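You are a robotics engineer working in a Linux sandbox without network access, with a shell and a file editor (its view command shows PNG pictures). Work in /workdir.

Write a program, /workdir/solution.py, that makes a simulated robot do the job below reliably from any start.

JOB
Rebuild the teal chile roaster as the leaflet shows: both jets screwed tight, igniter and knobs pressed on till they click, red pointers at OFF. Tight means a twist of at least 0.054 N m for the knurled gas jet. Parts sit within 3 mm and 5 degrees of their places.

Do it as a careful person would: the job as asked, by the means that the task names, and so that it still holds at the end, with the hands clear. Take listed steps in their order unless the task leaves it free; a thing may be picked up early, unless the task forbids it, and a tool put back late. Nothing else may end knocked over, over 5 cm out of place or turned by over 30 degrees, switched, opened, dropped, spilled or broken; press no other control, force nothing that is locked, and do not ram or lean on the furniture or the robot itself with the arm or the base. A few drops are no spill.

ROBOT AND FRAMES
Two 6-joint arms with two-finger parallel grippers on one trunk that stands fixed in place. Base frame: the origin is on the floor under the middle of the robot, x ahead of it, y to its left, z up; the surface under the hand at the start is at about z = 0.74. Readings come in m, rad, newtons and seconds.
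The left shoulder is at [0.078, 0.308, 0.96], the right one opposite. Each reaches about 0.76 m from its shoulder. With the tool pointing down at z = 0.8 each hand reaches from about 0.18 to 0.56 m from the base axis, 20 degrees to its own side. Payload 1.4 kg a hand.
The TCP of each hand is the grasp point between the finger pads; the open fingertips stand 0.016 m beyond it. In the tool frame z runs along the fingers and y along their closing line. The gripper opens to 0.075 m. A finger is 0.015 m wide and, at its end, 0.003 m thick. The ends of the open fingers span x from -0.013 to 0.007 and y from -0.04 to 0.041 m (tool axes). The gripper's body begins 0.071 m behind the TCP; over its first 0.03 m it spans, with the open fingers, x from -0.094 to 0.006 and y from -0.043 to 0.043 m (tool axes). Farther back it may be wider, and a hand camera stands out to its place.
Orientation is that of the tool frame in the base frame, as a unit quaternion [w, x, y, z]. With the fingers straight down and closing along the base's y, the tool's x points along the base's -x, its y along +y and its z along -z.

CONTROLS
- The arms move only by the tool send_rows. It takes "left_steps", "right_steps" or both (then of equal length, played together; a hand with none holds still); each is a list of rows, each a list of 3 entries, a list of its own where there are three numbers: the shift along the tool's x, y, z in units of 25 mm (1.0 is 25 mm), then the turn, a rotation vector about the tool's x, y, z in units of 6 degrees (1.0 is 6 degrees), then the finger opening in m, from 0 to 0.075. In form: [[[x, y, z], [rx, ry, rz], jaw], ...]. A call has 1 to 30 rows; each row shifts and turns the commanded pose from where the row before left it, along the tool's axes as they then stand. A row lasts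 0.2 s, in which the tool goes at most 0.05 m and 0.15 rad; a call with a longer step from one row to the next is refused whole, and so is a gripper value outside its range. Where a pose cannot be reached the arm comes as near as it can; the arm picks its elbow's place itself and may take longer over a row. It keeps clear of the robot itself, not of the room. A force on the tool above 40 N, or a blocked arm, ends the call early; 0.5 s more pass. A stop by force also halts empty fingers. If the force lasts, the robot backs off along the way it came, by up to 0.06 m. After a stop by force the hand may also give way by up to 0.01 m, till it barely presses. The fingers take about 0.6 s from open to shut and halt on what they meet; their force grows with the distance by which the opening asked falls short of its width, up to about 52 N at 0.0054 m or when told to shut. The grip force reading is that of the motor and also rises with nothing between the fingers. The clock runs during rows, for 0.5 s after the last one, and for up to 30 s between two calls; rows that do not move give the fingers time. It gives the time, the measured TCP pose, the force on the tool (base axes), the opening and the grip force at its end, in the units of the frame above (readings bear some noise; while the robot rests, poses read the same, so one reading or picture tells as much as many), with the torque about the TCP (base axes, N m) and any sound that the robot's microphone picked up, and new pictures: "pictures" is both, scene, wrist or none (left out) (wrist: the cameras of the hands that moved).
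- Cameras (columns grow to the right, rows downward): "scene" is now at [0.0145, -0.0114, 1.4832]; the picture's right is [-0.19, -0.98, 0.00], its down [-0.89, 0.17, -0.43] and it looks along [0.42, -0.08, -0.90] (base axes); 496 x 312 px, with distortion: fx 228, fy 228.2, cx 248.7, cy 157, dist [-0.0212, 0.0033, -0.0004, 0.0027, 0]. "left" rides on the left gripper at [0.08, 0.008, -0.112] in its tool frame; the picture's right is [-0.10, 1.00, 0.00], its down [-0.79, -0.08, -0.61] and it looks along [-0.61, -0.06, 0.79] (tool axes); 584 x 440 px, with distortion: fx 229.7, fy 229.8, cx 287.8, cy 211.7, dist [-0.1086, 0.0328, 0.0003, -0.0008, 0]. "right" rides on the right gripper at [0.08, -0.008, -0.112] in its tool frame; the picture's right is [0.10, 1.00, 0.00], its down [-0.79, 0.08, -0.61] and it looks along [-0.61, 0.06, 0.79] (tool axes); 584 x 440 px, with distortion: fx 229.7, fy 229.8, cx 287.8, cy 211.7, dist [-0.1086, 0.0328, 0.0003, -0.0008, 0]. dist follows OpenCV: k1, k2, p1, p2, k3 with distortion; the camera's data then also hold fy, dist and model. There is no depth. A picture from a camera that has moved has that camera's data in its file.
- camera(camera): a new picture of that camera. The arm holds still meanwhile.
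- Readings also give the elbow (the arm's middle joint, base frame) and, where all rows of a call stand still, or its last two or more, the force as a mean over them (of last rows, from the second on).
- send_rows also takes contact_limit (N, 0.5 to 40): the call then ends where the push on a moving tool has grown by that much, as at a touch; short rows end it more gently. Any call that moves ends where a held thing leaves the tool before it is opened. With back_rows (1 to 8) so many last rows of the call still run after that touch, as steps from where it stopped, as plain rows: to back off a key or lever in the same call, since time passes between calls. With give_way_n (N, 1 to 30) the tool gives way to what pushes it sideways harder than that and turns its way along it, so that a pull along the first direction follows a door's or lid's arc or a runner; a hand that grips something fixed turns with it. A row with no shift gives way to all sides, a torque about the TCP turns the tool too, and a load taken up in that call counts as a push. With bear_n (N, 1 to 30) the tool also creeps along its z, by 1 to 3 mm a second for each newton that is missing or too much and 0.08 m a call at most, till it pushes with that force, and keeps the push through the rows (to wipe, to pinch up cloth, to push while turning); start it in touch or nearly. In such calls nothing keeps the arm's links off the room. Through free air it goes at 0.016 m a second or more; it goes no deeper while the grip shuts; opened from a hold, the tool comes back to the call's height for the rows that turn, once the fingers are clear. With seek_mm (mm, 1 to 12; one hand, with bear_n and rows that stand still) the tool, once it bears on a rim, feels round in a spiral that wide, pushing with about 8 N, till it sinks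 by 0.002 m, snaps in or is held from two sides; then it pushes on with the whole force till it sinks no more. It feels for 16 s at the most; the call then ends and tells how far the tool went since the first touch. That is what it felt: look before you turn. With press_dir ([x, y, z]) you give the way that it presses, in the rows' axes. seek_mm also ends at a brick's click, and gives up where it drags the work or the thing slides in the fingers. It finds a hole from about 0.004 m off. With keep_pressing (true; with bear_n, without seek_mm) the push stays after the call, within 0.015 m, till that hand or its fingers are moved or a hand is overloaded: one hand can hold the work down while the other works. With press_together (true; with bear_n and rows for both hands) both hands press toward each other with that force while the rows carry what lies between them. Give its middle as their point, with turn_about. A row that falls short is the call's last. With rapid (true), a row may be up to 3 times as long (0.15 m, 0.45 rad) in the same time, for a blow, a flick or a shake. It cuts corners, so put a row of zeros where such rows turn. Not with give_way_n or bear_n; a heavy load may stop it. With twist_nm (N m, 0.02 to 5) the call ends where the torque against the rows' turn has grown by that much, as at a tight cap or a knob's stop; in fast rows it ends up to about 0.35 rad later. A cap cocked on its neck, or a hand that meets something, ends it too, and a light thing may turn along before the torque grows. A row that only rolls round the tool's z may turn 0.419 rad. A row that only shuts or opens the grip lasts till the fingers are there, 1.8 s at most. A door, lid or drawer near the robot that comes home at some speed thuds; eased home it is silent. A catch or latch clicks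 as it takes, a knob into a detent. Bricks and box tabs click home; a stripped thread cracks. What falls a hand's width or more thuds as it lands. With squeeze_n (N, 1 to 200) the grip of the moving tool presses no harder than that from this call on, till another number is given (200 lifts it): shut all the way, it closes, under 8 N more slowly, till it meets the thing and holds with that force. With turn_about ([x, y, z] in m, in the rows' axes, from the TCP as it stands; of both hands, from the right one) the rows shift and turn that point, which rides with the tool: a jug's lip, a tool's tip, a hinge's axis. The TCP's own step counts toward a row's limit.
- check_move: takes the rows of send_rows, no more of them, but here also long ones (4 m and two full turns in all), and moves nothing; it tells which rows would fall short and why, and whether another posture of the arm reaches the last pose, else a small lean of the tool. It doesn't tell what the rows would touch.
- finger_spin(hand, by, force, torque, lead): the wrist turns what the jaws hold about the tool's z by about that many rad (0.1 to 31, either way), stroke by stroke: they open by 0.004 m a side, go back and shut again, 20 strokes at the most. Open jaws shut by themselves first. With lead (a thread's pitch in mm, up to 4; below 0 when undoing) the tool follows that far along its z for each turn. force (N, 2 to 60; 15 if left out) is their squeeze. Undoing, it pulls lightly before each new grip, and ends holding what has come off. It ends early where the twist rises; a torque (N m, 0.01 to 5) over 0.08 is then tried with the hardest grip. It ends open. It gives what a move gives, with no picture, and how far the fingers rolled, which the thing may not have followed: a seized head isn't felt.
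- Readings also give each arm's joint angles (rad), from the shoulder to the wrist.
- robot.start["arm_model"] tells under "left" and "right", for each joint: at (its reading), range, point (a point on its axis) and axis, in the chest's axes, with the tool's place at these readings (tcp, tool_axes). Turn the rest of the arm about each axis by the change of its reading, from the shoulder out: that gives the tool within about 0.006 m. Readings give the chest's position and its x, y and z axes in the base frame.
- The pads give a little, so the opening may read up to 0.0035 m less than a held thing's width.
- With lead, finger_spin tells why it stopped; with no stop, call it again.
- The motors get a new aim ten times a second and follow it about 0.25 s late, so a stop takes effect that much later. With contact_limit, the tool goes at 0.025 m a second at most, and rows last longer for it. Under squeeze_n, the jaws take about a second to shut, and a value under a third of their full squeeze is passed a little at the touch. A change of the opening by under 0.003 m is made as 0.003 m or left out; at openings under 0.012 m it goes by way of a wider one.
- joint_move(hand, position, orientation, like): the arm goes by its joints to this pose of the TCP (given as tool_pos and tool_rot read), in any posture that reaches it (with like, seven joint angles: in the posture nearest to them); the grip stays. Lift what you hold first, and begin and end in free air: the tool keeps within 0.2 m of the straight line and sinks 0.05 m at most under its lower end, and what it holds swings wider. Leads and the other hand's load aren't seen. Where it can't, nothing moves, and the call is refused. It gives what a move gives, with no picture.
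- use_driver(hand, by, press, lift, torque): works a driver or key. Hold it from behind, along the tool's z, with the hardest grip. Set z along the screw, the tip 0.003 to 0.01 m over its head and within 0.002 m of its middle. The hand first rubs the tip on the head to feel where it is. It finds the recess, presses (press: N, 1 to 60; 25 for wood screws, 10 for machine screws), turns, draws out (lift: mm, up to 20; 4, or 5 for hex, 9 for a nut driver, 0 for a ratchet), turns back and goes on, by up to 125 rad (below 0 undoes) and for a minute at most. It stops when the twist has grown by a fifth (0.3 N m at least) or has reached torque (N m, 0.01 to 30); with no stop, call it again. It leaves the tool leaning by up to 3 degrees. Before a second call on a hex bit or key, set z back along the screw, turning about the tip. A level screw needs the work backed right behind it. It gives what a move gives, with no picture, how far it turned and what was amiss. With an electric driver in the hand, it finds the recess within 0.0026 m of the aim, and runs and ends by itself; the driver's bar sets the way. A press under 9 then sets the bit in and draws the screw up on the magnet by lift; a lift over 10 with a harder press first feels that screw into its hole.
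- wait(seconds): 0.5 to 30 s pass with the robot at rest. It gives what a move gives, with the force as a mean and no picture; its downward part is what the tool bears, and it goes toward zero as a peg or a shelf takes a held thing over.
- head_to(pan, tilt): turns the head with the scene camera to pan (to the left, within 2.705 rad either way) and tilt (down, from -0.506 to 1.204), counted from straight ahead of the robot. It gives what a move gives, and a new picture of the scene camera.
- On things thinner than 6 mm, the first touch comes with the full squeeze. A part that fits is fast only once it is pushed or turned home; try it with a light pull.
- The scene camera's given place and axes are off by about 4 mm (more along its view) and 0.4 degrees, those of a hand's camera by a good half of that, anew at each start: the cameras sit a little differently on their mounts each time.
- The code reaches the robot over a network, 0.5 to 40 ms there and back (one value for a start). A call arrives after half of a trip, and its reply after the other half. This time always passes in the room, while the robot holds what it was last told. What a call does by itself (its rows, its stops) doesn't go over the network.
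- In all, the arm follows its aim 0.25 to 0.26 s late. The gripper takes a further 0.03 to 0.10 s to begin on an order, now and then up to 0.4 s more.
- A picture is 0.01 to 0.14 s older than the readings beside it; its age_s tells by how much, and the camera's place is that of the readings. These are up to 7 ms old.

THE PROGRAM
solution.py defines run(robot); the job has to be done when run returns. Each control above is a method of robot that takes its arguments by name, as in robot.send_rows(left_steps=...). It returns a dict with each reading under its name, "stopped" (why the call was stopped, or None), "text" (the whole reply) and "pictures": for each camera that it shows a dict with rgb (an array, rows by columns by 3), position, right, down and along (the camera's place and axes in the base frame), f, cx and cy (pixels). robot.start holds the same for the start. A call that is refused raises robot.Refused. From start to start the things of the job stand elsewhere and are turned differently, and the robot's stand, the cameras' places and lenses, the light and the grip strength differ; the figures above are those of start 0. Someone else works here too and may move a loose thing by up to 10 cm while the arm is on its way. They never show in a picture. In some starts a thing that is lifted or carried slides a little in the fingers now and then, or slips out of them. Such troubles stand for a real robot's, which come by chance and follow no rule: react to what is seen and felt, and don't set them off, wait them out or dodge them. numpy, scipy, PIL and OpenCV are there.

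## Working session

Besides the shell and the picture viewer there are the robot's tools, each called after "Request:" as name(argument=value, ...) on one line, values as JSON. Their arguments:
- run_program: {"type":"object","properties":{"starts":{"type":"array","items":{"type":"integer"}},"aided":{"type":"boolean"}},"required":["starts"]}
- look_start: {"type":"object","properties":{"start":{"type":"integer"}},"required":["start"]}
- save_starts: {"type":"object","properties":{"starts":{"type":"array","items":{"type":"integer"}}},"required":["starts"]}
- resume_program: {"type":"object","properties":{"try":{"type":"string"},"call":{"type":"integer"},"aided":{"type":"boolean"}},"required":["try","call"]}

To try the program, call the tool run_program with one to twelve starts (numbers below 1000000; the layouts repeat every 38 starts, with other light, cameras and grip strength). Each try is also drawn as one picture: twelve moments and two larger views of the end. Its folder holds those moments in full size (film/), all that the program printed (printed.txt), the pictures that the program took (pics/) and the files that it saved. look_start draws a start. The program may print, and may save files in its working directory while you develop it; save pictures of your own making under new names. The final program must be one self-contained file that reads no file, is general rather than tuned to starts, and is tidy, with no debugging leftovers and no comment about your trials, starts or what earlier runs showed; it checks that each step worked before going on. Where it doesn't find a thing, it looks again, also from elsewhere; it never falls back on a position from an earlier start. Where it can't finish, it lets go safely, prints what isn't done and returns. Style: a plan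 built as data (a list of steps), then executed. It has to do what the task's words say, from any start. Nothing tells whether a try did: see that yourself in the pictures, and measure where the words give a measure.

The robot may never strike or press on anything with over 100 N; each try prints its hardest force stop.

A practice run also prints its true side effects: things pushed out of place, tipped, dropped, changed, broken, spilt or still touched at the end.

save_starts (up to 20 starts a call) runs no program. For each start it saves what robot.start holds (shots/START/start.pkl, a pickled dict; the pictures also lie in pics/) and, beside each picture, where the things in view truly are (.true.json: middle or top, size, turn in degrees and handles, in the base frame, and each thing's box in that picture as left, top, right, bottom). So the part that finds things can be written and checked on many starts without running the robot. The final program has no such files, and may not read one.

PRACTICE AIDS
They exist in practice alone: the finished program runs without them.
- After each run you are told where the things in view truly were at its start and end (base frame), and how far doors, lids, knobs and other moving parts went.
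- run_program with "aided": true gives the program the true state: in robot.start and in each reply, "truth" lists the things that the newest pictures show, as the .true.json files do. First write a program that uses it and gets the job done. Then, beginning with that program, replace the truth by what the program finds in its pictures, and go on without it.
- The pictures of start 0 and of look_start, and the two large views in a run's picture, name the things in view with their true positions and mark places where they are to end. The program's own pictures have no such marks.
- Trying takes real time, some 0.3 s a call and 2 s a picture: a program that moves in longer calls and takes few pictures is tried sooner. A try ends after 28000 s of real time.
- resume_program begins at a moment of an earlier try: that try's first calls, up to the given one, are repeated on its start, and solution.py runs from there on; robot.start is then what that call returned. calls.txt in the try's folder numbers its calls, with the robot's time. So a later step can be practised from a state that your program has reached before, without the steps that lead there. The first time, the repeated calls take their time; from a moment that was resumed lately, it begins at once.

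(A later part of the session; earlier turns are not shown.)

```bash
cd /workdir; cat src/80_bench.py
```

```text
# --------------------------------------------------------------- the bench

TABLE_PLACES = grid((490, 0), (330, 570), 3).reshape(-1, 3)
LEFTWARD, RIGHTWARD, FORWARD, DOWNWARD = (0.3, 0.8, -1), (0.3, -0.8, -1), (0.9, 0, -1), (0, 0, -1)    # looks
ARMS_APART = 155.0    # the robot keeps the middles of its arms about so far from each other
VIEW_ATTITUDES = np.array([hand_pose((0, 0, 0), yaw, lean) @ at(0, 0, 0, roll)
                           for yaw in range(-75, 76, 25) for lean in range(0, 61, 5)
                           for roll in range(-90, 91, 30)])


class Bench:
    """Both arms, and what their cameras have told about the things on the table."""

    def __init__(self, robot):
        self.robot, self.calibration = robot, Calibration()
        self.arms = [Arm(robot, side, self.calibration) for side in SHOULDER]
        self.loose = []     # parts that lie about
        self.fitted = []    # steps whose parts sit on their seats
        self.rejected = []  # steps whose parts were found to sit badly, once for each time
        self.traces = {kind: [] for kind in KINDS}    # where parts were lost sight of
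        self.unsought = set()    # kinds that have not been looked for since
        self.surveyed = False    # whether the roaster has been looked for since it was last seen

    @property
    def roaster(self):
        return self.calibration.place(ROASTER)

    @property
    def carrier(self):
        """The arm that holds a part, if any does."""
        return next((arm for arm in self.arms if arm.load), None)

    def fixtures(self, without=None):
        return ([(landmark.shape, self.calibration.place(landmark)) for landmark in LANDMARKS]
                + [(step.kind.shape, self.roaster @ step.seat) for step in self.fitted
                   if step is not without])

    def bodies(self, without=None):
        poses = {part: part.pose for part in self.loose}
        poses.update({arm.load: arm.pose @ arm.held for arm in self.arms if arm.load})
        return self.fixtures(without) + [(part.kind.shape, pose) for part, pose in poses.items()
                                         if part is not without]

    def around(self, arm, without=None):
        """What lies in an arm's view or way. That includes the other hand while it holds something."""
        return self.bodies(without) + self.busy_hand(self.other(arm))

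    def busy_hand(self, arm):
        return [(hand_shape(round(arm.width)), arm.pose), (CAMERA_BODY, arm.pose)] if arm.load else []

    def relief(self, without=None, arm=None):
        bodies = self.around(arm, arm.load) if arm else self.bodies(without)
        return Relief([*bodies, (KEEP_OUT, self.calibration.place(BOARD))])

    def free_seats(self, kind):
        return [self.roaster @ step.seat for step in PLAN
                if step.kind is kind and step not in self.fitted]

    def homes(self, kind):
        return [self.calibration.place(STAND) @ home for home in kind.homes]

    def other(self, arm):
        return self.arms[arm is self.arms[0]]

    def nearer_arm(self, point):
        return min(self.arms, key=lambda arm: norm(point - SHOULDER[arm.side]))

    # Moving the cameras

    def park(self, arm):
        pose = hand_pose((250, 450 * arm.sign, 960), 40 * arm.sign, 10)
        if norm(arm.pose[:3, 3] - pose[:3, 3]) > 60:
            arm.follow(arm.way_to(pose, self.relief(arm=arm)))

    def move(self, arm, pose):
        self.park(self.other(arm))
        arm.follow(arm.way_to(pose, self.relief(arm=arm)))

    def viewpoints(self, arm, point, distance, direction):
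        """Poses from which the hand camera sees a point past the fingers, about so, the best first."""
        other, attitudes = self.other(arm), at(0, 0, 0, arm.heading(point)) @ VIEW_ATTITUDES
        sights = attitudes[:, :3, :3] @ (-0.27, 0, 0.96)
        slant = np.degrees(np.arccos(np.clip(sights @ direction / norm(direction), -1, 1)))
        slant += 60 * (cast(self.busy_hand(other), point, -sights)[1] == FINGER)
        backs = np.arange(0, 121, 30)[:, None]
        poses = np.array([attitudes] * len(backs))
        poses[..., :3, 3] = point - (distance + backs[..., None]) * sights - poses[..., :3, :3] @ arm.mount[:3, 3]
        cost = (slant + 0.15 * backs + 3 * arm.strain(poses) + 3 * norm(arm.angles(poses) - arm.q)).ravel()
        poses = poses.reshape(-1, 4, 4)[cost < np.inf]
        cost = cost[cost < np.inf]
        cost[self.relief(arm=arm).clearance(poses, arm.outline(), 22) < 20] = np.inf
        if other.load:
            gap = norm(skeleton(arm.side, poses)[:, :, None] - skeleton(other.side, other.pose)).min((1, 2))
            cost += np.interp(gap - ARMS_APART, (0, 45), (45, 0), left=np.inf)
        return poses[best_apart(carry(poses, np.array([(0, 0, -150)]))[:, 0], -cost, 35, 12)]

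    def look(self, arm, point, distance, direction=DOWNWARD):
        """Take a picture of a point. If the other arm is loaded it stays, and this one goes back the same way."""
        if not arm.load:
            arm.jaw = 75.0
        if not (guest := self.other(arm).load):
            self.park(self.other(arm))
        for pose in self.viewpoints(arm, point, distance, np.array(direction)):
            path = [arm.command, *arm.way_to(pose, self.relief(arm=arm))]
            if not guest or arm.can_follow(path):
                arm.follow(path)
                arm.play([arm.command])
                shot = self.shoot(arm)
                if guest:
                    arm.follow(path[::-1])
                return shot
        raise Unseen("no view of the place can be reached")

    def shoot(self, arm):
        """Take a picture, and by the landmarks in it correct the calibration and the places of things."""
        shot, place = arm.shoot(self.around(arm)), self.calibration.place
        before = {landmark: place(landmark) for landmark in LANDMARKS}
        shot.landmarks = [landmark for landmark in LANDMARKS if self.sight(arm, shot, landmark)]
        self.surveyed &= ROASTER not in shot.landmarks
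        for part in self.loose:
            nearest = min(LANDMARKS, key=lambda landmark: norm((before[landmark] - part.pose)[:3, 3]))
            part.pose = place(nearest) @ inv(before[nearest]) @ part.pose
        arm.locate(shot, self.around(arm))
        return shot

    # Landmarks

    def sight(self, arm, shot, landmark, reach=0):
        """Measure a landmark where it is expected, or up to so far from there."""
        calibration = self.calibration
        calibration.doubt(landmark, 0.15, 0.04)
        expected = calibration.place(landmark)
        H = calibration.sensitivity(arm.side, arm.q, expected[:3, 3], landmark)
        doubt = calibration.spread(H)
        try:
            fits = [fit_edges(shot, landmark, expected, 4 * doubt, (6, 4, 2, 2))]
            if fits[0].score < 0.65:
                fits += [fit_edges(shot, landmark, expected, 4 * doubt, (16, 12, 8, 6, 4, 2, 2))]
            if reach and fits[-1].score < 0.55:
                fits += [fit_edges(shot, landmark, guess, 4 * doubt + spread(10, 1, 0.2, 3),
                                   (10, 8, 6, 4, 3, 2, 2))
                         for guess in landmark.candidates(shot, expected, reach, reach / 10,
                                                          range(-9, 10, 3), 5)]
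        except Unseen:
            return False
        fit = max(fits, key=lambda fit: fit.score)
        seen = twist(fit.pose, expected)
        surprise = seen @ inv(doubt) @ seen
        note("sight " + landmark.name, shot, landmark, fit, seen, surprise)
        if fit.count < 60 or fit.score < np.interp(surprise, (8, 15, 30, 31), (0.32, 0.42, 0.42, 0.55)):
            return False
        if surprise > 30:
            calibration.doubt(landmark, norm(seen[:2]), abs(np.degrees(seen[5])))
        calibration.update(H, seen, fit.information / (4 if landmark is ROASTER else 16))
        arm.locate(shot, self.around(arm))
        return True

    def survey_roaster(self, arm):
        for distance, direction in ((240, DOWNWARD), (320, DOWNWARD), (220, FORWARD)):
            shot = self.look(arm, carry(self.roaster, (-30, 0, 0)), distance, direction)
            if ROASTER in shot.landmarks or self.sight(arm, shot, ROASTER, 55):
                self.surveyed = True
                return
        self.find_landmarks()
        raise Trouble("the roaster was not where it had been")

    def find_landmarks(self):
        """Find the roaster, the board and the stand with the head's camera."""
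        for arm in self.arms:
            self.park(arm)
        missing = list(LANDMARKS)
        for pan, tilt in ((0, 0.95), (0.35, 0.85), (-0.35, 0.85)):
            picture = self.robot.head_to(pan=pan, tilt=tilt)["pictures"]["scene"]
            shot = Shot(picture, camera_pose(picture))
            for landmark in list(missing):
                fit = overview(shot, landmark)
                note("overview " + landmark.name, shot, landmark, fit)
                if fit.score > 0.35:
                    self.calibration.put(landmark, fit.pose, 8, 1.5)
                    missing.remove(landmark)
            if not missing:
                return
        raise Trouble(f"the {missing[0].name} is not in sight")

    def place_lens(self, arm):
        """Measure where the hand camera sits, by its own fingers over the bare table."""
        for y in (300, 360, 240):
            self.move(arm, hand_pose((320, y * arm.sign, 910), -90 * arm.sign))
            shot, hand = arm.shoot([]), arm.pose
            fit = fit_edges(shot, Fingers(arm.width), hand, spread(3, 3, 0.01, 0.01), (10, 6, 4, 2, 2))
            note("fingers", shot, None, fit, (inv(fit.pose) @ hand)[:3, 3])
            if fit.score > 0.55:
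                arm.lens_shift += (inv(fit.pose) @ hand)[:3, 3]
                return
        raise Trouble(f"the {arm.side} fingers can't be made out")

    # Parts

    def rest(self, kind, pose):
        """The pose in which a part would lie about here, and whether it would lie level."""
        seats = [seat for seat in self.free_seats(kind) if abs(seat[2, 3] - pose[2, 3]) < 3]
        for home in self.homes(kind) + seats:
            if norm(home[:2, 3] - pose[:2, 3]) < 6 and pose[2, 2] > 0.98:
                return at(*pose[:2, 3], home[2, 3], yaw_of(pose)), True
        if (rest := kind.rest_like(pose)) is not None:
            ground, placed, under = Relief(self.fixtures()), pose @ inv(rest), carry(rest, kind.surface)
            high = ground.height(carry(placed, under[under[:, 2] < 2])).max()
            borne = ground.height(circle(placed[:3, 3], 4, 3)).min() > high - 1
            if borne and abs(high - placed[2, 3]) < 5 and tilt_of(placed) < kind.lean + 2:
                return at(*placed[:2, 3], high, yaw_of(placed)) @ rest, True
        return self.grounded(kind, pose), False

    def grounded(self, kind, pose):
        """A pose brought into touch with the table or the board, if it lies in them or just above."""
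        points = carry(pose, kind.surface)
        floor = Relief(self.fixtures()).height(points + circle((0, 0, 0), 3, 3)[:, None, :3]).min(0)
        rise = (np.minimum(floor, TABLE + BOARD_TOP) - points[:, 2]).max()
        return raised(pose, rise if rise > -6 else 0)

    def examine(self, arm, shot, kind, pose):
        """Fit a part to a picture, starting from about this pose."""
        def fit(pose, reaches, aslant):
            pose, level = (self.grounded(kind, pose), False) if aslant else self.rest(kind, pose)
            doubt = spread(6, 0.5, 0.5, 8) if level else spread(6, 3, 8, 8)
            return fit_edges(shot, kind, pose, doubt + arm.spread_at(pose[:3, 3]), reaches)

        def turned_fit(pose, aslant):
            pose = kind.best_turn(shot, fit(pose, (9, 6, 4, 3, 2), aslant).pose)[0]
            return fit(pose, (9, 5, 3, 2, 2) if kind is SCREEN else (3, 2, 2), aslant)

        first = turned_fit(pose, False)
        if 0.25 < first.score < 0.6 and (second := turned_fit(first.pose, True)).score > first.score + 0.15:
            return second
        return first

    def remeasure(self, arm, shot, part):
        """Fit a known part anew, or forget it if the picture does not show it there."""
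        fit = best_nearby(lambda pose: self.examine(arm, shot, part.kind, pose), part.pose)
        note("again " + part.kind.name, shot, part.kind, fit)
        if fit.score > (0.3 if norm((fit.pose - part.pose)[:3, 3]) < 4 else 0.45):
            part.pose = self.rest(part.kind, fit.pose)[0]
        else:
            self.forget(part)
        return fit

    def forget(self, part):
        self.loose.remove(part)
        self.lose(part.kind, part.pose)

    def lose(self, kind, pose):
        self.traces[kind].append(pose)
        self.unsought.add(kind)

    def missing(self, kind):
        there = self.loose + self.fitted + [arm.load for arm in self.arms if arm.load]
        return kind.count - sum(thing.kind is kind for thing in there)

    def take_stock(self, arm, shot):
        """Measure the known parts in a picture anew, and look for those that are missing."""
        shot.blank(self.fixtures())
        for part in [part for part in self.loose if part.kind.in_view(shot, part.pose, 20)]:
            self.remeasure(arm, shot, part)
        arm.locate(shot, self.bodies())
        shot.blank(self.bodies())
        for kind in KINDS:
            # The roaster's top is full of fittings, so it is searched only for what was lost up there.
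            lost_high = any(trace[2, 3] > ROASTER.level - 20 for trace in self.traces[kind])
            seats = [seat @ at(0, 0, 0, turn) for seat in self.free_seats(kind)
                     for turn in {0, *kind.spare_turns} if lost_high]
            self.admit(arm, shot, kind, self.homes(kind) + seats + self.traces[kind][-1:])
            if self.missing(kind):
                places = self.open_places(shot)
                places = places[lost_high | (places[:, 2] < ROASTER.level - 20)]
                self.admit(arm, shot, kind, [guess for rest in kind.rests[:1 if kind is JET else None] for guess in
                                             kind.guesses(shot, headings(rest, ROUND, 15), places, 4)])
                if kind is SCREEN and lost_high and self.missing(kind):
                    self.admit(arm, shot, kind, screen_guesses(shot))

    def open_places(self, shot):
        """Places in a picture where no known part lies. The leaflet behind the board is left out."""
        places = TABLE_PLACES[TABLE_PLACES[:, 0] < self.calibration.place(BOARD)[0, 3] + 175]
        places[:, 2] = Relief(self.fixtures()).height(places)
        places = places[(self.relief().height(places) == places[:, 2]) & (norm(places - shot.eye) < 420)]
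        return places[shot.inside(shot.project(places))]

    def admit(self, arm, shot, kind, guesses):
        """Take on the missing parts that a picture shows near these guesses, the clearest first."""
        def evidence(fit):
            return fit.score + kind.likeness(shot, fit.pose)[0]

        fits = [self.examine(arm, shot, kind, kind.best_turn(shot, guess)[0]) for guess in guesses
                if self.missing(kind) and kind.in_view(shot, guess)]
        for fit in sorted(fits, key=evidence, reverse=True):
            note("stock " + kind.name, shot, kind, fit, evidence(fit))
            new = all(norm((part.pose - fit.pose)[:3, 3]) > 10 for part in self.loose if part.kind is kind)
            clear = (fit.score > 0.45 and evidence(fit) > kind.enough) or (fit.score > 0.6 and fit.count > 100)
            if new and clear and self.missing(kind) and kind.best_turn(shot, fit.pose)[1]:
                astray = all(norm((fit.pose - home)[:3, 3]) > 6 for home in self.homes(kind))
                self.loose.append(Part(kind, self.rest(kind, fit.pose)[0], astray and kind in (JET, IGNITER)))
                arm.locate(shot, self.bodies())
                shot.blank([(kind.shape, fit.pose)])

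    def survey_parts(self):
        for landmark, x in ((STAND, -20), (STAND, 160), (BOARD, -110), (BOARD, 70)):
            point = carry(self.calibration.place(landmark), (x, 0, 10))
            arm = self.nearer_arm(point)
            self.take_stock(arm, self.look(arm, point, 260))

    def search(self, kind):
        """The loose parts of a kind. Look where one was lost and, if none is known, all over the table."""
        near = [self.roaster, *self.traces[kind]][-1][:3, 3] * (1, 1, 0)
        points = grid((460, 0), (220, 420), (220, 210)).reshape(-1, 3)
        points = np.array([near, *sorted(points, key=lambda point: norm(point - near))])
        points[:, 2] = np.maximum(TABLE + 20, Relief(self.fixtures()).height(points, kind.radius // 2))
        points = list(points)
        while (not (parts := [part for part in self.loose if part.kind is kind])
               or (kind in self.unsought and self.missing(kind))):
            if not points:
                self.lose(kind, self.roaster)
                raise Trouble(f"no {kind.name} is to be found")
            arm = self.nearer_arm(points[0])
            self.take_stock(arm, self.look(arm, points.pop(0), 260 + kind.radius / 4))
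            self.unsought.discard(kind)
        for part in parts:
            if part.doubtful:
                self.study(part)
        return parts

    def study(self, part):
        """Tell from three sides how a small part lies."""
        kind, arm = part.kind, self.nearer_arm(part.pose[:3, 3])
        point, shots = carry(part.pose, kind.surface.mean(0)), []
        for direction in (LEFTWARD, RIGHTWARD, FORWARD):
            shots.append(self.look(arm, point, 140, direction))
            shots[-1].blank(self.bodies(without=part))
        places = grid(point[:2], 30, 1.5).reshape(-1, 3)
        places[:, 2] = Relief(self.fixtures()).height(places)
        holders = [pose[:3, 3] for pose in self.homes(kind) + self.free_seats(kind)]
        merit, pose = likeliest_rest(kind, shots, np.vstack([places, *holders]))
        note("study", shots, kind, merit, pose)
        part.pose, part.doubtful = pose if merit > 0.65 else part.pose, False

    def inspect(self, arm, kind, pose, directions):
        """Measure a part on the roaster from some sides. Gives its pose there, if it was seen."""
        doubt, seen = spread(3, 3, 4, 5), False
        for direction in directions:
            middle = carry(self.roaster @ pose, kind.surface.mean(0))
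            shot = self.look(arm, middle, 150 + kind.radius, direction)
            guess = self.roaster @ pose
            fit = best_nearby(lambda start: fit_edges(shot, kind, guess, doubt, (8, 5, 3, 2, 2), start), guess)
            note("inspect " + kind.name, shot, kind, fit)
            if fit.score > 0.4:
                pose, seen = inv(self.roaster) @ fit.pose, True
                doubt = inv(inv(doubt) + fit.information / 4) + spread(0.4, 0.4, 0.4, 0.4)
        return pose if seen else None


def best_nearby(fit_from, pose):
    """The fit from a pose or, if that one is poor, from a little to the side if that is better."""
    fit = fit_from(pose)
    if fit.score > 0.7:
        return fit
    others = [fit_from(at(*shift, 0) @ pose) for shift in ((5, 0), (-5, 0), (0, 5), (0, -5))]
    return max([fit, *others], key=lambda other: other.score + 0.05 * (other is fit))


def knurls(shot, pose):
    """How clearly a picture shows lines along a jet's axis, from -1 to 1."""
    lines = [segment((x, y, 2), (x, y, 10), 1.5) for x, y, *_ in circle((0, 0, 0), JET.shape[0].outer, 1)]
    edges = np.vstack(lines)
    outward, edges = edges[:, :3] * (1, 1, 0) @ pose[:3, :3].T, carry_edges(pose, edges)
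    sight = shot.eye - edges[:, :3]
    edges = edges[((outward * sight).sum(1) > 0.45 * norm(outward) * norm(sight)) & shot.sees(edges[:, :3], JET.shape)]
    if len(edges) < 10:
        return 0.0
    pixels, normals = edge_normals(shot, edges)
    pairs = (np.stack([pixels - 0.7 * way, pixels + 0.7 * way], 1) for way in (normals, normals[:, ::-1] * (1, -1)))
    across, along = (np.ptp(shot.sample(shot.bands[..., BLACK], pair), axis=1).mean() for pair in pairs)
    return (across - along) / (across + along + 0.01)


def pin(shot, pose):
    """The share of the igniter's pin that a picture shows as brass."""
    points = carry(pose, IGNITER.cores[BRASS])
    return np.mean(shot.likeness_at(BRASS, points[None])[0] * shot.sees(points, IGNITER.shape, pose, slack=7))


def likeliest_rest(kind, shots, places):
    """The level pose of a jet or the igniter that suits all pictures best, after its merit."""
    options = []
    for rest in kind.rests:
        for attitude in headings(rest, kind.symmetry, 15):
            likeness = np.mean([kind.likeness(shot, attitude, places) for shot in shots], 0)
            pose = frame(places[likeness.argmax()]) @ attitude
            fits = [fit_edges(shot, kind, pose, spread(2, 0.7, 0.7, 5), (6, 4, 2, 2)) for shot in shots]
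            sign = np.mean([(knurls if kind is JET else pin)(shot, fit.pose) for shot, fit in zip(shots, fits)])
            merit = (0.4 * likeness.max() + np.mean([fit.score for fit in fits]) + 0.07 * (rest is UPRIGHT)
                     + (max(0, sign - 0.15) if kind is JET else min(3 * sign, 0.6)))
            options.append((merit, nudge(pose, np.mean([twist(fit.pose, pose) for fit in fits], 0))))
    return max(options, key=lambda option: option[0])


def rim_contrast(shot, poses):
    """How well a smooth grey band shows along the screen's rim, for each of many poses."""
    def change(other):
        return np.minimum(abs(outer - other).sum(-1), 0.5)

    ring = circle((0, 0, 4), 1, 0.13)[:, :3]
    inner, outer, beyond = (shot.sample(shot.bands, shot.project(carry(poses, ring * (r, r, 1))))[..., [BLACK, METAL]]
                            for r in (95.5, 99, 105))
    grey, seen = shot.likeness_at(METAL, carry(poses, ring * (97.5, 97.5, 1)))
    merit = 0.3 * grey + seen * (change(beyond) - change(inner) - change(np.roll(outer, 1, 1)))
    return merit.sum(1) / np.maximum(seen.sum(1), 0.6 * len(ring))


def screen_guesses(shot):
    """Poses of the screen at any height and slant above the table. Its handle is found first."""
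    rays = TABLE_PLACES[::2] + (0, 0, TABLE) - shot.eye
    places = np.vstack([shot.eye + rays * (z - shot.eye[2]) / rays[:, 2:] for z in (770, 830, 890)])
    fits = [fit_edges(shot, HANDLE, guess, spread(15, 25, 10, 10), (10, 8, 6, 4, 2, 2))
            for guess in HANDLE.guesses(shot, headings(UPRIGHT, 180, 15), places, 5)]
    handle = max(fits, key=lambda fit: fit.score, default=None)
    if handle is None or handle.score < 0.55:
        return []
    angles = itertools.product([*range(-6, 7, 2), *range(174, 187, 2)], range(-40, 41, 2), range(-32, 33, 4))
    poses = np.array([np.eye(4)] * len(angles := np.array(list(angles)) + (yaw_of(handle.pose), 0, 0)))
    poses[:, :3, :3] = Rotation.from_euler("ZYX", angles, degrees=True).as_matrix()
    poses = np.vstack([frame(shot.eye + share * (handle.pose[:3, 3] - shot.eye)) @ poses @ inv(HANDLE_PLACE)
                       for share in (0.96, 1, 1.04)])
    return list(poses[best_apart(poses[:, :3, 3], rim_contrast(shot, poses), 10, 5)])


def overview(shot, landmark):
    """The best fit of a landmark anywhere in a picture of the whole table."""
    fits = [Fit(None, 0.0, 0, None)]
    for yaw in (0, 180) if landmark is ROASTER else (0,):
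        middle = at(520, 0, landmark.level, yaw)
        for rough in landmark.candidates(shot, middle, (200, 420), 12, (-5, 5), 2):
            fits += [fit_edges(shot, landmark, guess, spread(10, 2, 0.5, 5), (6, 4, 3, 2, 2))
                     for guess in landmark.candidates(shot, rough, 16, 4, range(-15, 16, 3), 1)]
    return max(fits, key=lambda fit: fit.score)
```

```bash
cd /workdir; cat src/84_skills.py
```

```text
# --------------------------------------------------------- moving the parts

# Where to try around a seat, in units of its play, along and across the camera's view.
HOPS = [(0, 0), (1.2, 0), (-1.2, 0), (0.6, 1), (-0.6, -1), (0.6, -1), (-0.6, 1),
        (0, 0), (2.4, 0), (-2.4, 0), (1.8, 1), (-1.8, -1), (1.8, -1), (-1.8, 1), (0, 2), (0, -2)]


def clear_height(grip, grasp, top):
    """By how much the fingers have to rise from a grasp to be clear of what they straddle."""
    return top + 9 - carry(grasp, hand_points(grip.opening)[0])[:, 2].min()


def top_of(kind, pose):
    return carry(pose, kind.surface)[:, 2].max()


def hover(bench, arm, grip, pose):
    """Bring the open hand to rest at a pose above a grasp, and take a picture."""
    arm.jaw = grip.opening
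    bench.move(arm, pose)
    arm.settle(pose, tries=1)
    return bench.shoot(arm)


def reach_down(arm, grip, grasp, height):
    """Bring the open hand down to a grasp from that height."""
    back, above = grip.way_out(grasp, height)
    if norm((above - arm.pose)[:2, 3]) > 2:
        arm.settle(above, 1.5, 2, PADS[:3, 3])
    arm.line(back, grasp)
    arm.settle(grasp, 0.8, 3, PADS[:3, 3])
    note("reached", twist(arm.pose, grasp))
    if arm.pose[2, 3] > grasp[2, 3] + 4:
        arm.failures.append(grasp)
        raise Trouble("something is in the fingers' way")


def close_on(arm, grip, grasp, height):
    """Go down to a grasp and take hold. Gives the pose of the still open hand."""
    reach_down(arm, grip, grasp, height)
    reached = arm.pose
    arm.grip(0, squeeze_n=grip.squeeze)
    note("gripped", arm.width, grip.width, twist(arm.pose, grasp))
    if not grip.fits(arm.width):
        arm.failures.append(grasp)
        raise Trouble("the fingers did not close on the part")
    return reached


def let_go(arm, grip, height):
    arm.relax()
    arm.grip(grip.opening)
    arm.load = None
    arm.line(*grip.way_out(arm.pose, height))


def by_handle(shot, pose):
    """The pose of the screen as its handle alone tells it, which is what counts for the fingers."""
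    guess, shot.bodies = pose @ HANDLE_PLACE, shot.others(SCREEN.shape)
    places = grid(guess[:2, 3], 30, 2).reshape(-1, 3) + (0, 0, guess[2, 3])
    starts = HANDLE.guesses(shot, [at(0, 0, 0, yaw_of(guess) + turn) for turn in range(-12, 13, 4)], places, 1)
    fit = max((fit_edges(shot, HANDLE, start, spread(4, 1.5, 1, 5), (8, 6, 4, 2, 2)) for start in (guess, *starts)),
              key=lambda fit: fit.score)
    note("handle", fit.score, twist(fit.pose, guess))
    if fit.score < 0.5:
        raise Trouble("the screen's handle can't be made out")
    return fit.pose @ inv(HANDLE_PLACE)


def approach(bench, arm, part, grip, grasp):
    """Measure a part anew from above a grasp on it. Gives the hand's pose for it and the height."""
    planned = part.pose @ grasp
    height = clear_height(grip, planned, top_of(part.kind, part.pose))
    shot = hover(bench, arm, grip, grip.way_out(planned, height)[-1])
    pose = bench.remeasure(arm, shot, part).pose
    if part.kind is SCREEN and part in bench.loose:
        pose = by_handle(shot, pose)
        part.pose = bench.rest(SCREEN, pose)[0]
    moved = twist(pose @ grasp, planned)
    if part not in bench.loose or norm(moved[:3]) > 12 or norm(moved[3:]) > 0.25:
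        raise Trouble(f"the {part.kind.name} is not where it was")
    return pose @ grasp, height


def pick(bench, route):
    arm, part, grip = route.arm, route.part, route.grip
    grasp, height = approach(bench, arm, part, grip, route.grasp)
    try:
        reached = close_on(arm, grip, grasp, height)
    except Trouble:
        part.misses, part.doubtful = part.misses + 1, part.kind in (JET, IGNITER)
        if part.misses > 1:
            bench.forget(part)
        raise
    bench.loose.remove(part)
    # The fingers square the part up between them, but not along their faces.
    offset = twist(inv(reached @ PADS) @ grasp @ PADS, np.eye(4)) * (1, 0, 1, 0, 1, 0)
    arm.load, arm.hold, arm.weight = part, grip, part.kind.weight
    arm.held = PADS @ nudge(np.eye(4), offset) @ inv(route.grasp @ PADS)
    arm.line(raised(arm.pose, part.kind.lift + 10))


def rake(bench, part):
    """Roll a lying part out into the open, with one fingertip behind it and the other ahead."""
    cost, arm, start, pull = plan_rake(bench, part)
    note("rake", cost, start, pull)
    if cost > 2 * HOPELESS:
        bench.forget(part)
        raise Trouble(f"no finger gets behind the {part.kind.name}")
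    start, height = approach(bench, arm, part, RAKE, inv(part.pose) @ start)
    reach_down(arm, RAKE, start, height)
    arm.line(pull @ start, pace=4)
    arm.settle(pull @ start, tries=1)
    part.pose = pull @ part.pose
    arm.line(raised(arm.pose, height + 10))
    bench.remeasure(arm, bench.shoot(arm), part)


def fetch(bench, step):
    """Take up the part for a step that is easiest to bring to its seat, or first set it free."""
    route = min((Route(bench, part, step) for part in bench.search(step.kind)),
                key=lambda route: route.cost)
    note("route", route.cost, route.arm.side, route.part.pose, route.part.pose @ route.grasp)
    if route.cramped and tilt_of(route.part.pose) > 80 and step.kind in (JET, IGNITER):
        rake(bench, route.part)
    elif route.cost < HOPELESS:
        pick(bench, route)
    else:
        bench.forget(route.part)
        raise Trouble(f"the {step.kind.name} lies where no hand can take it")


def swings(arm):
    """Poses in the tool frame to which a load that is held far from its middle may have swung."""
    if arm.load.kind is SUPPORT:
        return [pivoted(arm.held, angle) for angle in range(-48, 49, 6)]
    if arm.load.kind in (LARGE_RING, LARGE_COVER):
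        axis = np.cross(arm.pose[2, :3], (arm.held - PADS)[:3, 3])
        return [pivoted(arm.held, angle, axis / norm(axis)) for angle in (-10, -5, 5, 10, 15, 20)]
    return []


def fit_load(arm, shot, model, slides, turns, reaches):
    """Fit the part in a hand to a picture. It may have moved between the pads by about so much."""
    def fit(held, start=None):
        lever = np.eye(6)
        lever[:3, 3:] = np.cross(np.eye(3), (held - PADS)[:3, 3]).T
        lever = np.kron(np.eye(2), arm.pose[:3, :3]) @ lever * np.r_[slides, np.radians(turns)]
        return fit_edges(shot, model, arm.pose @ held, lever @ lever.T, reaches, start)

    kind, before = arm.load.kind, arm.held
    best = best_nearby(lambda start: fit(before, start), arm.pose @ before)
    if best.score < 0.55 and (starts := swings(arm)):
        swung = max(map(fit, starts), key=lambda fit: fit.score)
        best = swung if swung.score > best.score + 0.1 else best
    note("load " + kind.name, shot, kind, best, twist(inv(arm.pose) @ best.pose, arm.held))
    if best.score > 0.4:
        arm.held = inv(arm.pose) @ best.pose
    if norm(twist(arm.held, before)[3:]) > 0.2:
        raise Trouble(f"the {kind.name} has turned in the fingers")


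def watch_load(bench, arm, distance, *fitting):
    """Fit an arm's load to a picture that the other hand takes from the side. Gives the landmarks in it."""
    load = arm.pose @ arm.held
    face = load[:3, 1] if arm.load.kind is SUPPORT else np.array([0, 0.4, 0])
    face = face * np.sign(face @ (0.3, arm.sign, 0))
    try:
        shot = bench.look(bench.other(arm), load[:3, 3], distance, face + (0.2, 0, -0.9))
    except Unseen:
        return []
    if shot.landmarks:
        fit_load(arm, shot, *fitting)
    return shot.landmarks


def measure_load(bench, arm):
    """Fit the part in the hand. Its own camera sees a support edge on, and little of the screen."""
    shot, kind = bench.shoot(arm), arm.load.kind
    if not arm.hold.fits(arm.width):
        raise Trouble(f"the {kind.name} is no longer in the hand")
    if kind is SUPPORT:
        shot.landmarks += watch_load(bench, arm, 240, kind, (3, 0.1, 3), (0.1, 3, 0.1), (6, 4, 3, 2, 2))
    else:
        fit_load(arm, shot, kind, (2, 0.7, 1.2), (1.5, 3, 2), (9, 6, 4, 3, 2, 2))
    if kind is SCREEN and (arm.pose @ arm.held - arm.pose)[1, 3] * arm.sign < -50:
        shot.landmarks += watch_load(bench, arm, 270, RIM, (1.5, 1.5, 2), (3, 3, 3), (12, 9, 6, 4, 3, 2, 2))
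    return shot


def take_aim(bench, arm, pose, aside):
    """Bring the load to a pose, measuring it so far to the side of there. Gives a picture from there."""
    spot = min((pose @ at(0, y, 0) for y in (aside, -aside)), key=arm.strain)
    bench.move(arm, spot)
    arm.settle(spot, tries=1)
    shot = measure_load(bench, arm)
    if aside:
        arm.settle(pose, tries=1)
        return bench.shoot(arm)
    return shot


def lower(arm, pose):
    """Shake the load down while it sinks, and lean on it a little. Gives the height where it stays."""
    def height():
        return (arm.pose @ arm.held - pose @ arm.held)[2, 3]

    for push, low in ((0, 2), (2.5, 0)):
        before = np.inf
        while low < height() < before - 1.5:
            before = height()
            arm.shake(arm.aim(raised(pose, max(0, before - 5)), (0, 0, -push)), 0.6)
        arm.weight = 0.0
    return height()


def seek(bench, arm, station):
    """Lower the load to a pose and, while it rests too high, to others around. Tells whether it went in."""
    def hand(height=0.0):
        return at(*shift, height) @ bench.roaster @ place @ inv(arm.held)

    kind, place, depths, shift = arm.load.kind, inv(bench.roaster) @ station, [], (0, 0)
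    on_roaster = place[2, 3] > -20
    for hop in HOPS[:8] if kind.steady else HOPS:
        arm.weight = kind.weight
        if depths:
            arm.line(hand(kind.lift + 6))
        if hop == (0, 0):
            shift = (0, 0)
            shot = take_aim(bench, arm, hand(kind.lift + 8), kind.aside * on_roaster)
        if on_roaster and ROASTER not in shot.landmarks and not bench.surveyed:
            raise Unseen("the roaster is not where it was")
        ahead = (bench.roaster @ place - shot.pose)[:2, 3]
        shift = kind.play * np.array([ahead, ahead[::-1] * (-1, 1)]).T @ hop / norm(ahead)
        arm.settle(hand(kind.lift), 0.5, 4, arm.held[:3, 3])
        note("poised", bench, arm, place, shift)
        if kind is SCREEN:
            arm.settle(hand(), 0.5, 4, arm.held[:3, 3])    # nothing guides it, so it is steered all the way
            note("lowered", bench, arm, place, 0.0)
            return True
        depths.append(lower(arm, hand()))
        note("lowered", bench, arm, place, depths[-1])
        if depths[-1] < (max(0.55 * kind.rim, max(depths) - 0.7 * kind.rim) if on_roaster else 6):
            return True
    arm.failures.append(hand())
    return False


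def set_down(bench, arm):
    part = arm.load
    part.pose = arm.pose @ arm.held
    let_go(arm, arm.hold, clear_height(arm.hold, arm.pose, top_of(part.kind, part.pose)))
    bench.loose.append(part)
    return part


def put_back(bench):
    """Set the part in the hand down where it was taken."""
    seek(bench, bench.carrier, bench.carrier.load.pose)
    part = set_down(bench, bench.carrier)
    part.pose = bench.rest(part.kind, part.pose)[0]


def sits_right(step, pose, room):
    off, turn = (pose - step.seat)[:3, 3], wrap(yaw_of(inv(step.seat) @ pose), step.kind.symmetry)
    note("confirm", off, tilt_of(pose), turn)
    return (norm(off[:2]) < room and abs(off[2]) < max(3, 0.4 * step.kind.rim) and tilt_of(pose) < step.kind.lean
            and (abs(turn) < 4.2 or step.kind.symmetry == ROUND))


def confirm(bench, arm, step, part):
    """Look whether a part sits on its seat, if in doubt from more sides, and book it so."""
    # At first the part is asked to sit well inside the 3 mm, since this measure has its own error.
    room = min(3.0, 2.2 + 0.25 * bench.rejected.count(step))
    if step.kind is SCREEN:
        with suppress(Trouble):
            part.pose = by_handle(bench.look(arm, (part.pose @ HANDLE_PLACE)[:3, 3], 150), part.pose)
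    guess, poses = inv(bench.roaster) @ part.pose, []
    for directions in ((RIGHTWARD, LEFTWARD), (FORWARD, DOWNWARD)):
        if (pose := bench.inspect(arm, step.kind, guess, directions)) is not None:
            poses.append(pose)
            mean = nudge(pose, twist(poses[0], pose) / 2)
            part.pose = bench.roaster @ mean
            if sits_right(step, mean, room):
                bench.loose.remove(part)
                return bench.fitted.append(step)
    if not poses:
        bench.forget(part)
    bench.rejected.append(step)
    raise Trouble(f"the {step.kind.name} does not sit right")


def deliver(bench, step):
    """Bring the part in the hand to its seat, or to where a hand can take it better."""
    arm, part = bench.carrier, bench.carrier.load
    route = Route(bench, part, step)
    note("station", route.cost, route.final, route.station)
    if route.cost > 2 * HOPELESS:
        return put_back(bench)
    if not seek(bench, arm, route.station) and not part.kind.steady:
        if part.pose[2, 3] < ROASTER.level - 20:
            put_back(bench)
        raise Trouble(f"the {part.kind.name} does not go into its seat")
    set_down(bench, arm)
    if route.final:
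        confirm(bench, arm, step, part)
    else:
        part.pose = bench.rest(part.kind, part.pose)[0]


# ----------------------------------------------------- fastening the parts

SWING = 109.0    # degrees that the wrist rolls to either side


def take_seated(bench, arm, grip, grasp, top):
    """Take hold of something on the roaster, by a grasp and below a top in the roaster's frame."""
    height = clear_height(grip, grasp, top)
    shot = hover(bench, arm, grip, raised(bench.roaster @ grasp, height))
    if ROASTER not in shot.landmarks and not bench.surveyed:
        raise Unseen("the roaster is not where it was")
    close_on(arm, grip, bench.roaster @ grasp, height)
    return height


def screw(bench, step):
    """Screw a jet down in strokes of the wrist, until it holds against three fresh grips running."""
    def grasp(yaw):
        point = carry(bench.roaster @ step.seat, (0, 0, max(0.5, 3 - turned / 360)))
        return pinch(point, arm.heading(point) + yaw)

    def roll(start, angle):
        """Turn clockwise. Gives the twist in N m, as the motor and the joint's lag tell it."""
        arm.play([arm.aim(grasp(yaw)) for yaw in np.linspace(start, start - angle, angle // 8 + 2)[1:]])
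        lag = (arm.command - arm.bias - arm.q)[5]
        return (arm.reply[arm.side + "_torque"][2] + lag * STIFFNESS[5] / 1000) / 2

    def regrip(yaw):
        """Open, roll back if the wrist is near its limit, and close again."""
        arm.relax()
        arm.grip(grip.opening)
        if yaw < 31 - SWING:
            arm.follow([arm.aim(grasp(back)) for back in np.linspace(yaw, SWING, 20)], 46)
            yaw = SWING
        arm.settle(grasp(yaw), 1.2, 2)
        arm.grip(0, squeeze_n=grip.squeeze)
        if not grip.fits(arm.width):
            raise Trouble("the fingers did not close on the jet")
        return yaw

    grip, turned, holds, last_hold = Grip(None, 13.7, 23, 30), 0, 0, 0
    arm = bench.nearer_arm(carry(bench.roaster, step.seat[:3, 3]))
    take_seated(bench, arm, grip, inv(bench.roaster) @ grasp(-20), top_of(JET, step.seat))
    arm.grip(grip.opening)
    idle, yaw = np.mean([roll(start, 20) for start in (-20, -40, -60)]), -80
    while holds < 3:
        if turned > 1700:
            raise Trouble("the jet does not get tight")
        if yaw < 31 - SWING or (holds and last_hold == turned):
            yaw = regrip(yaw)
        angle = 31 if 45 < turned < 1000 and not holds else 8
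        effort = roll(yaw, angle) - idle
        yaw, turned = yaw - angle, turned + angle
        if effort > 0.1:
            holds, last_hold = holds + 1, turned
        elif turned > last_hold + 32:
            holds = 0
        note("screw", turned, effort, idle, arm.width, twist(arm.pose, grasp(yaw)))
    let_go(arm, grip, 25)


def press(bench, step):
    """Push a part home, harder and harder until it clicks."""
    kind, relief, options = step.kind, bench.relief(without=step), []
    for arm, grip in itertools.product(bench.arms, kind.grips[-2:]):
        grasps = (bench.roaster @ step.seat @ kind.turns[:, None] @ grip.poses).reshape(-1, 4, 4)
        cost = hand_costs(arm, grasps, grip.opening, relief) + 15 * (grip is not kind.grips[-1])
        cost[cost < np.inf] += np.minimum(arm.strain(arm.overshoot(grasps[cost < np.inf], (0, 0, -28))), 100)
        options.append((cost.min(), arm, grip, grasps[cost.argmin()]))
    cost, arm, grip, grasp = min(options, key=lambda option: option[0])
    note("press", cost, arm.side, grasp, grip.width)
    height = take_seated(bench, arm, grip, inv(bench.roaster) @ grasp, top_of(kind, step.seat))
    pose, clicks = arm.pose, arm.clicks
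    for force in range(8, 37, 4):
        arm.follow([arm.aim(pose, (0, 0, -force))], 15)
        arm.shake(arm.command, np.interp(force, (16, 28), (0, 0.7)))
        note("push", force, twist(arm.pose, pose), arm.clicks - clicks)
        if arm.clicks > clicks:
            return let_go(arm, grip, height)
    arm.failures.append(grasp)
    raise Trouble(f"the {kind.name} does not click")


# ------------------------------------------------------ sliding the roaster

STRETCH = 12.0    # by so much the arm gives before the roaster follows


def drag(bench, arm, grip, shift):
    """Pull the roaster along the table, bearing some of its weight and building up the force that it takes."""
    goal, force, lift, bench.surveyed = frame(shift) @ arm.pose, 9.0, 6.0, False
    for _ in range(14):
        before = arm.pose
        left = (goal - before)[:3, 3] * (1, 1, 0)
        if left @ shift < 8 * norm(shift) or (before - goal)[2, 3] > 5:
            break
        way = left / norm(left)
        pose = frame(-way * max(0, norm(left) - 20)) @ goal
        try:
            arm.follow([arm.aim(pose, way * force + (0, 0, lift))], 15)
        except Blocked:
            lift = min(lift + 2, 12)
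        if not grip.fits(arm.width):
            raise Trouble("the roaster has slipped out of the fingers")
        bench.calibration.put(ROASTER, frame((arm.pose - before)[:3, 3]) @ bench.roaster, 6, 3)
        force = np.clip(force + 0.15 * (pose - arm.pose)[:3, 3] @ way, 0, 17)
    note("drag", arm.pose, twist(arm.pose, goal), force, lift, arm.width)


def towing_grasp(bench, arm, shift):
    """A grasp on the igniter's socket or the burner's collar. Pulled by the one that trails, the roaster veers."""
    across, options = wrap(yaw_of(bench.roaster), 180) - 90 * arm.sign, []
    for point, yaw, grip in (((*SOCKET, 1.5), -45 * arm.sign, Grip(None, 18.8, 33)),
                             ((42.6, 0, 0.5), across, Grip(None, 4.8, 19))):
        point = carry(bench.roaster, point)
        grasps, trails = pinches(point, [yaw], range(0, 50, 3)), point[0] > bench.roaster[0, 3]
        cost = (arm.strain(grasps) + arm.strain(raised(grasps, 20)) + 0.5 * tilt_of(grasps) + 50 * trails
                + np.minimum(arm.strain(at(shift - 25, 0, 0) @ grasps), 60)
                + 30 * sum(norm(pose[:3, 3] - point) < 50 for pose in arm.failures))
        options.append((cost.min(), grip, grasps[cost.argmin()]))
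    cost, grip, grasp = min(options, key=lambda option: option[0])
    if cost == np.inf:
        raise Trouble("the roaster is out of reach")
    return grip, grasp


def bring_roaster(bench):
    """Slide the roaster straight in, to where upright hands can work on it."""
    arm = bench.nearer_arm(bench.roaster[:3, 3])
    lane = carry(bench.roaster, (-32, 0, 0))[1]
    goal = 345 if abs(yaw_of(bench.roaster)) < 90 else 320
    for _ in range(10):
        if bench.roaster[0, 3] < goal + 18:
            return
        shift = max(-100, goal - bench.roaster[0, 3]) - STRETCH
        grip, grasp = towing_grasp(bench, arm, shift)
        take_seated(bench, arm, grip, inv(bench.roaster) @ grasp, 9)
        try:
            drag(bench, arm, grip, np.array([shift, np.clip(lane - grasp[1, 3], -10, 10), 0]))
        except Trouble:
            arm.failures.append(grasp)
            raise
        let_go(arm, grip, 35)
        if ROASTER not in bench.shoot(arm).landmarks:
            bench.survey_roaster(arm)
    raise Trouble("the roaster does not come within reach")
```

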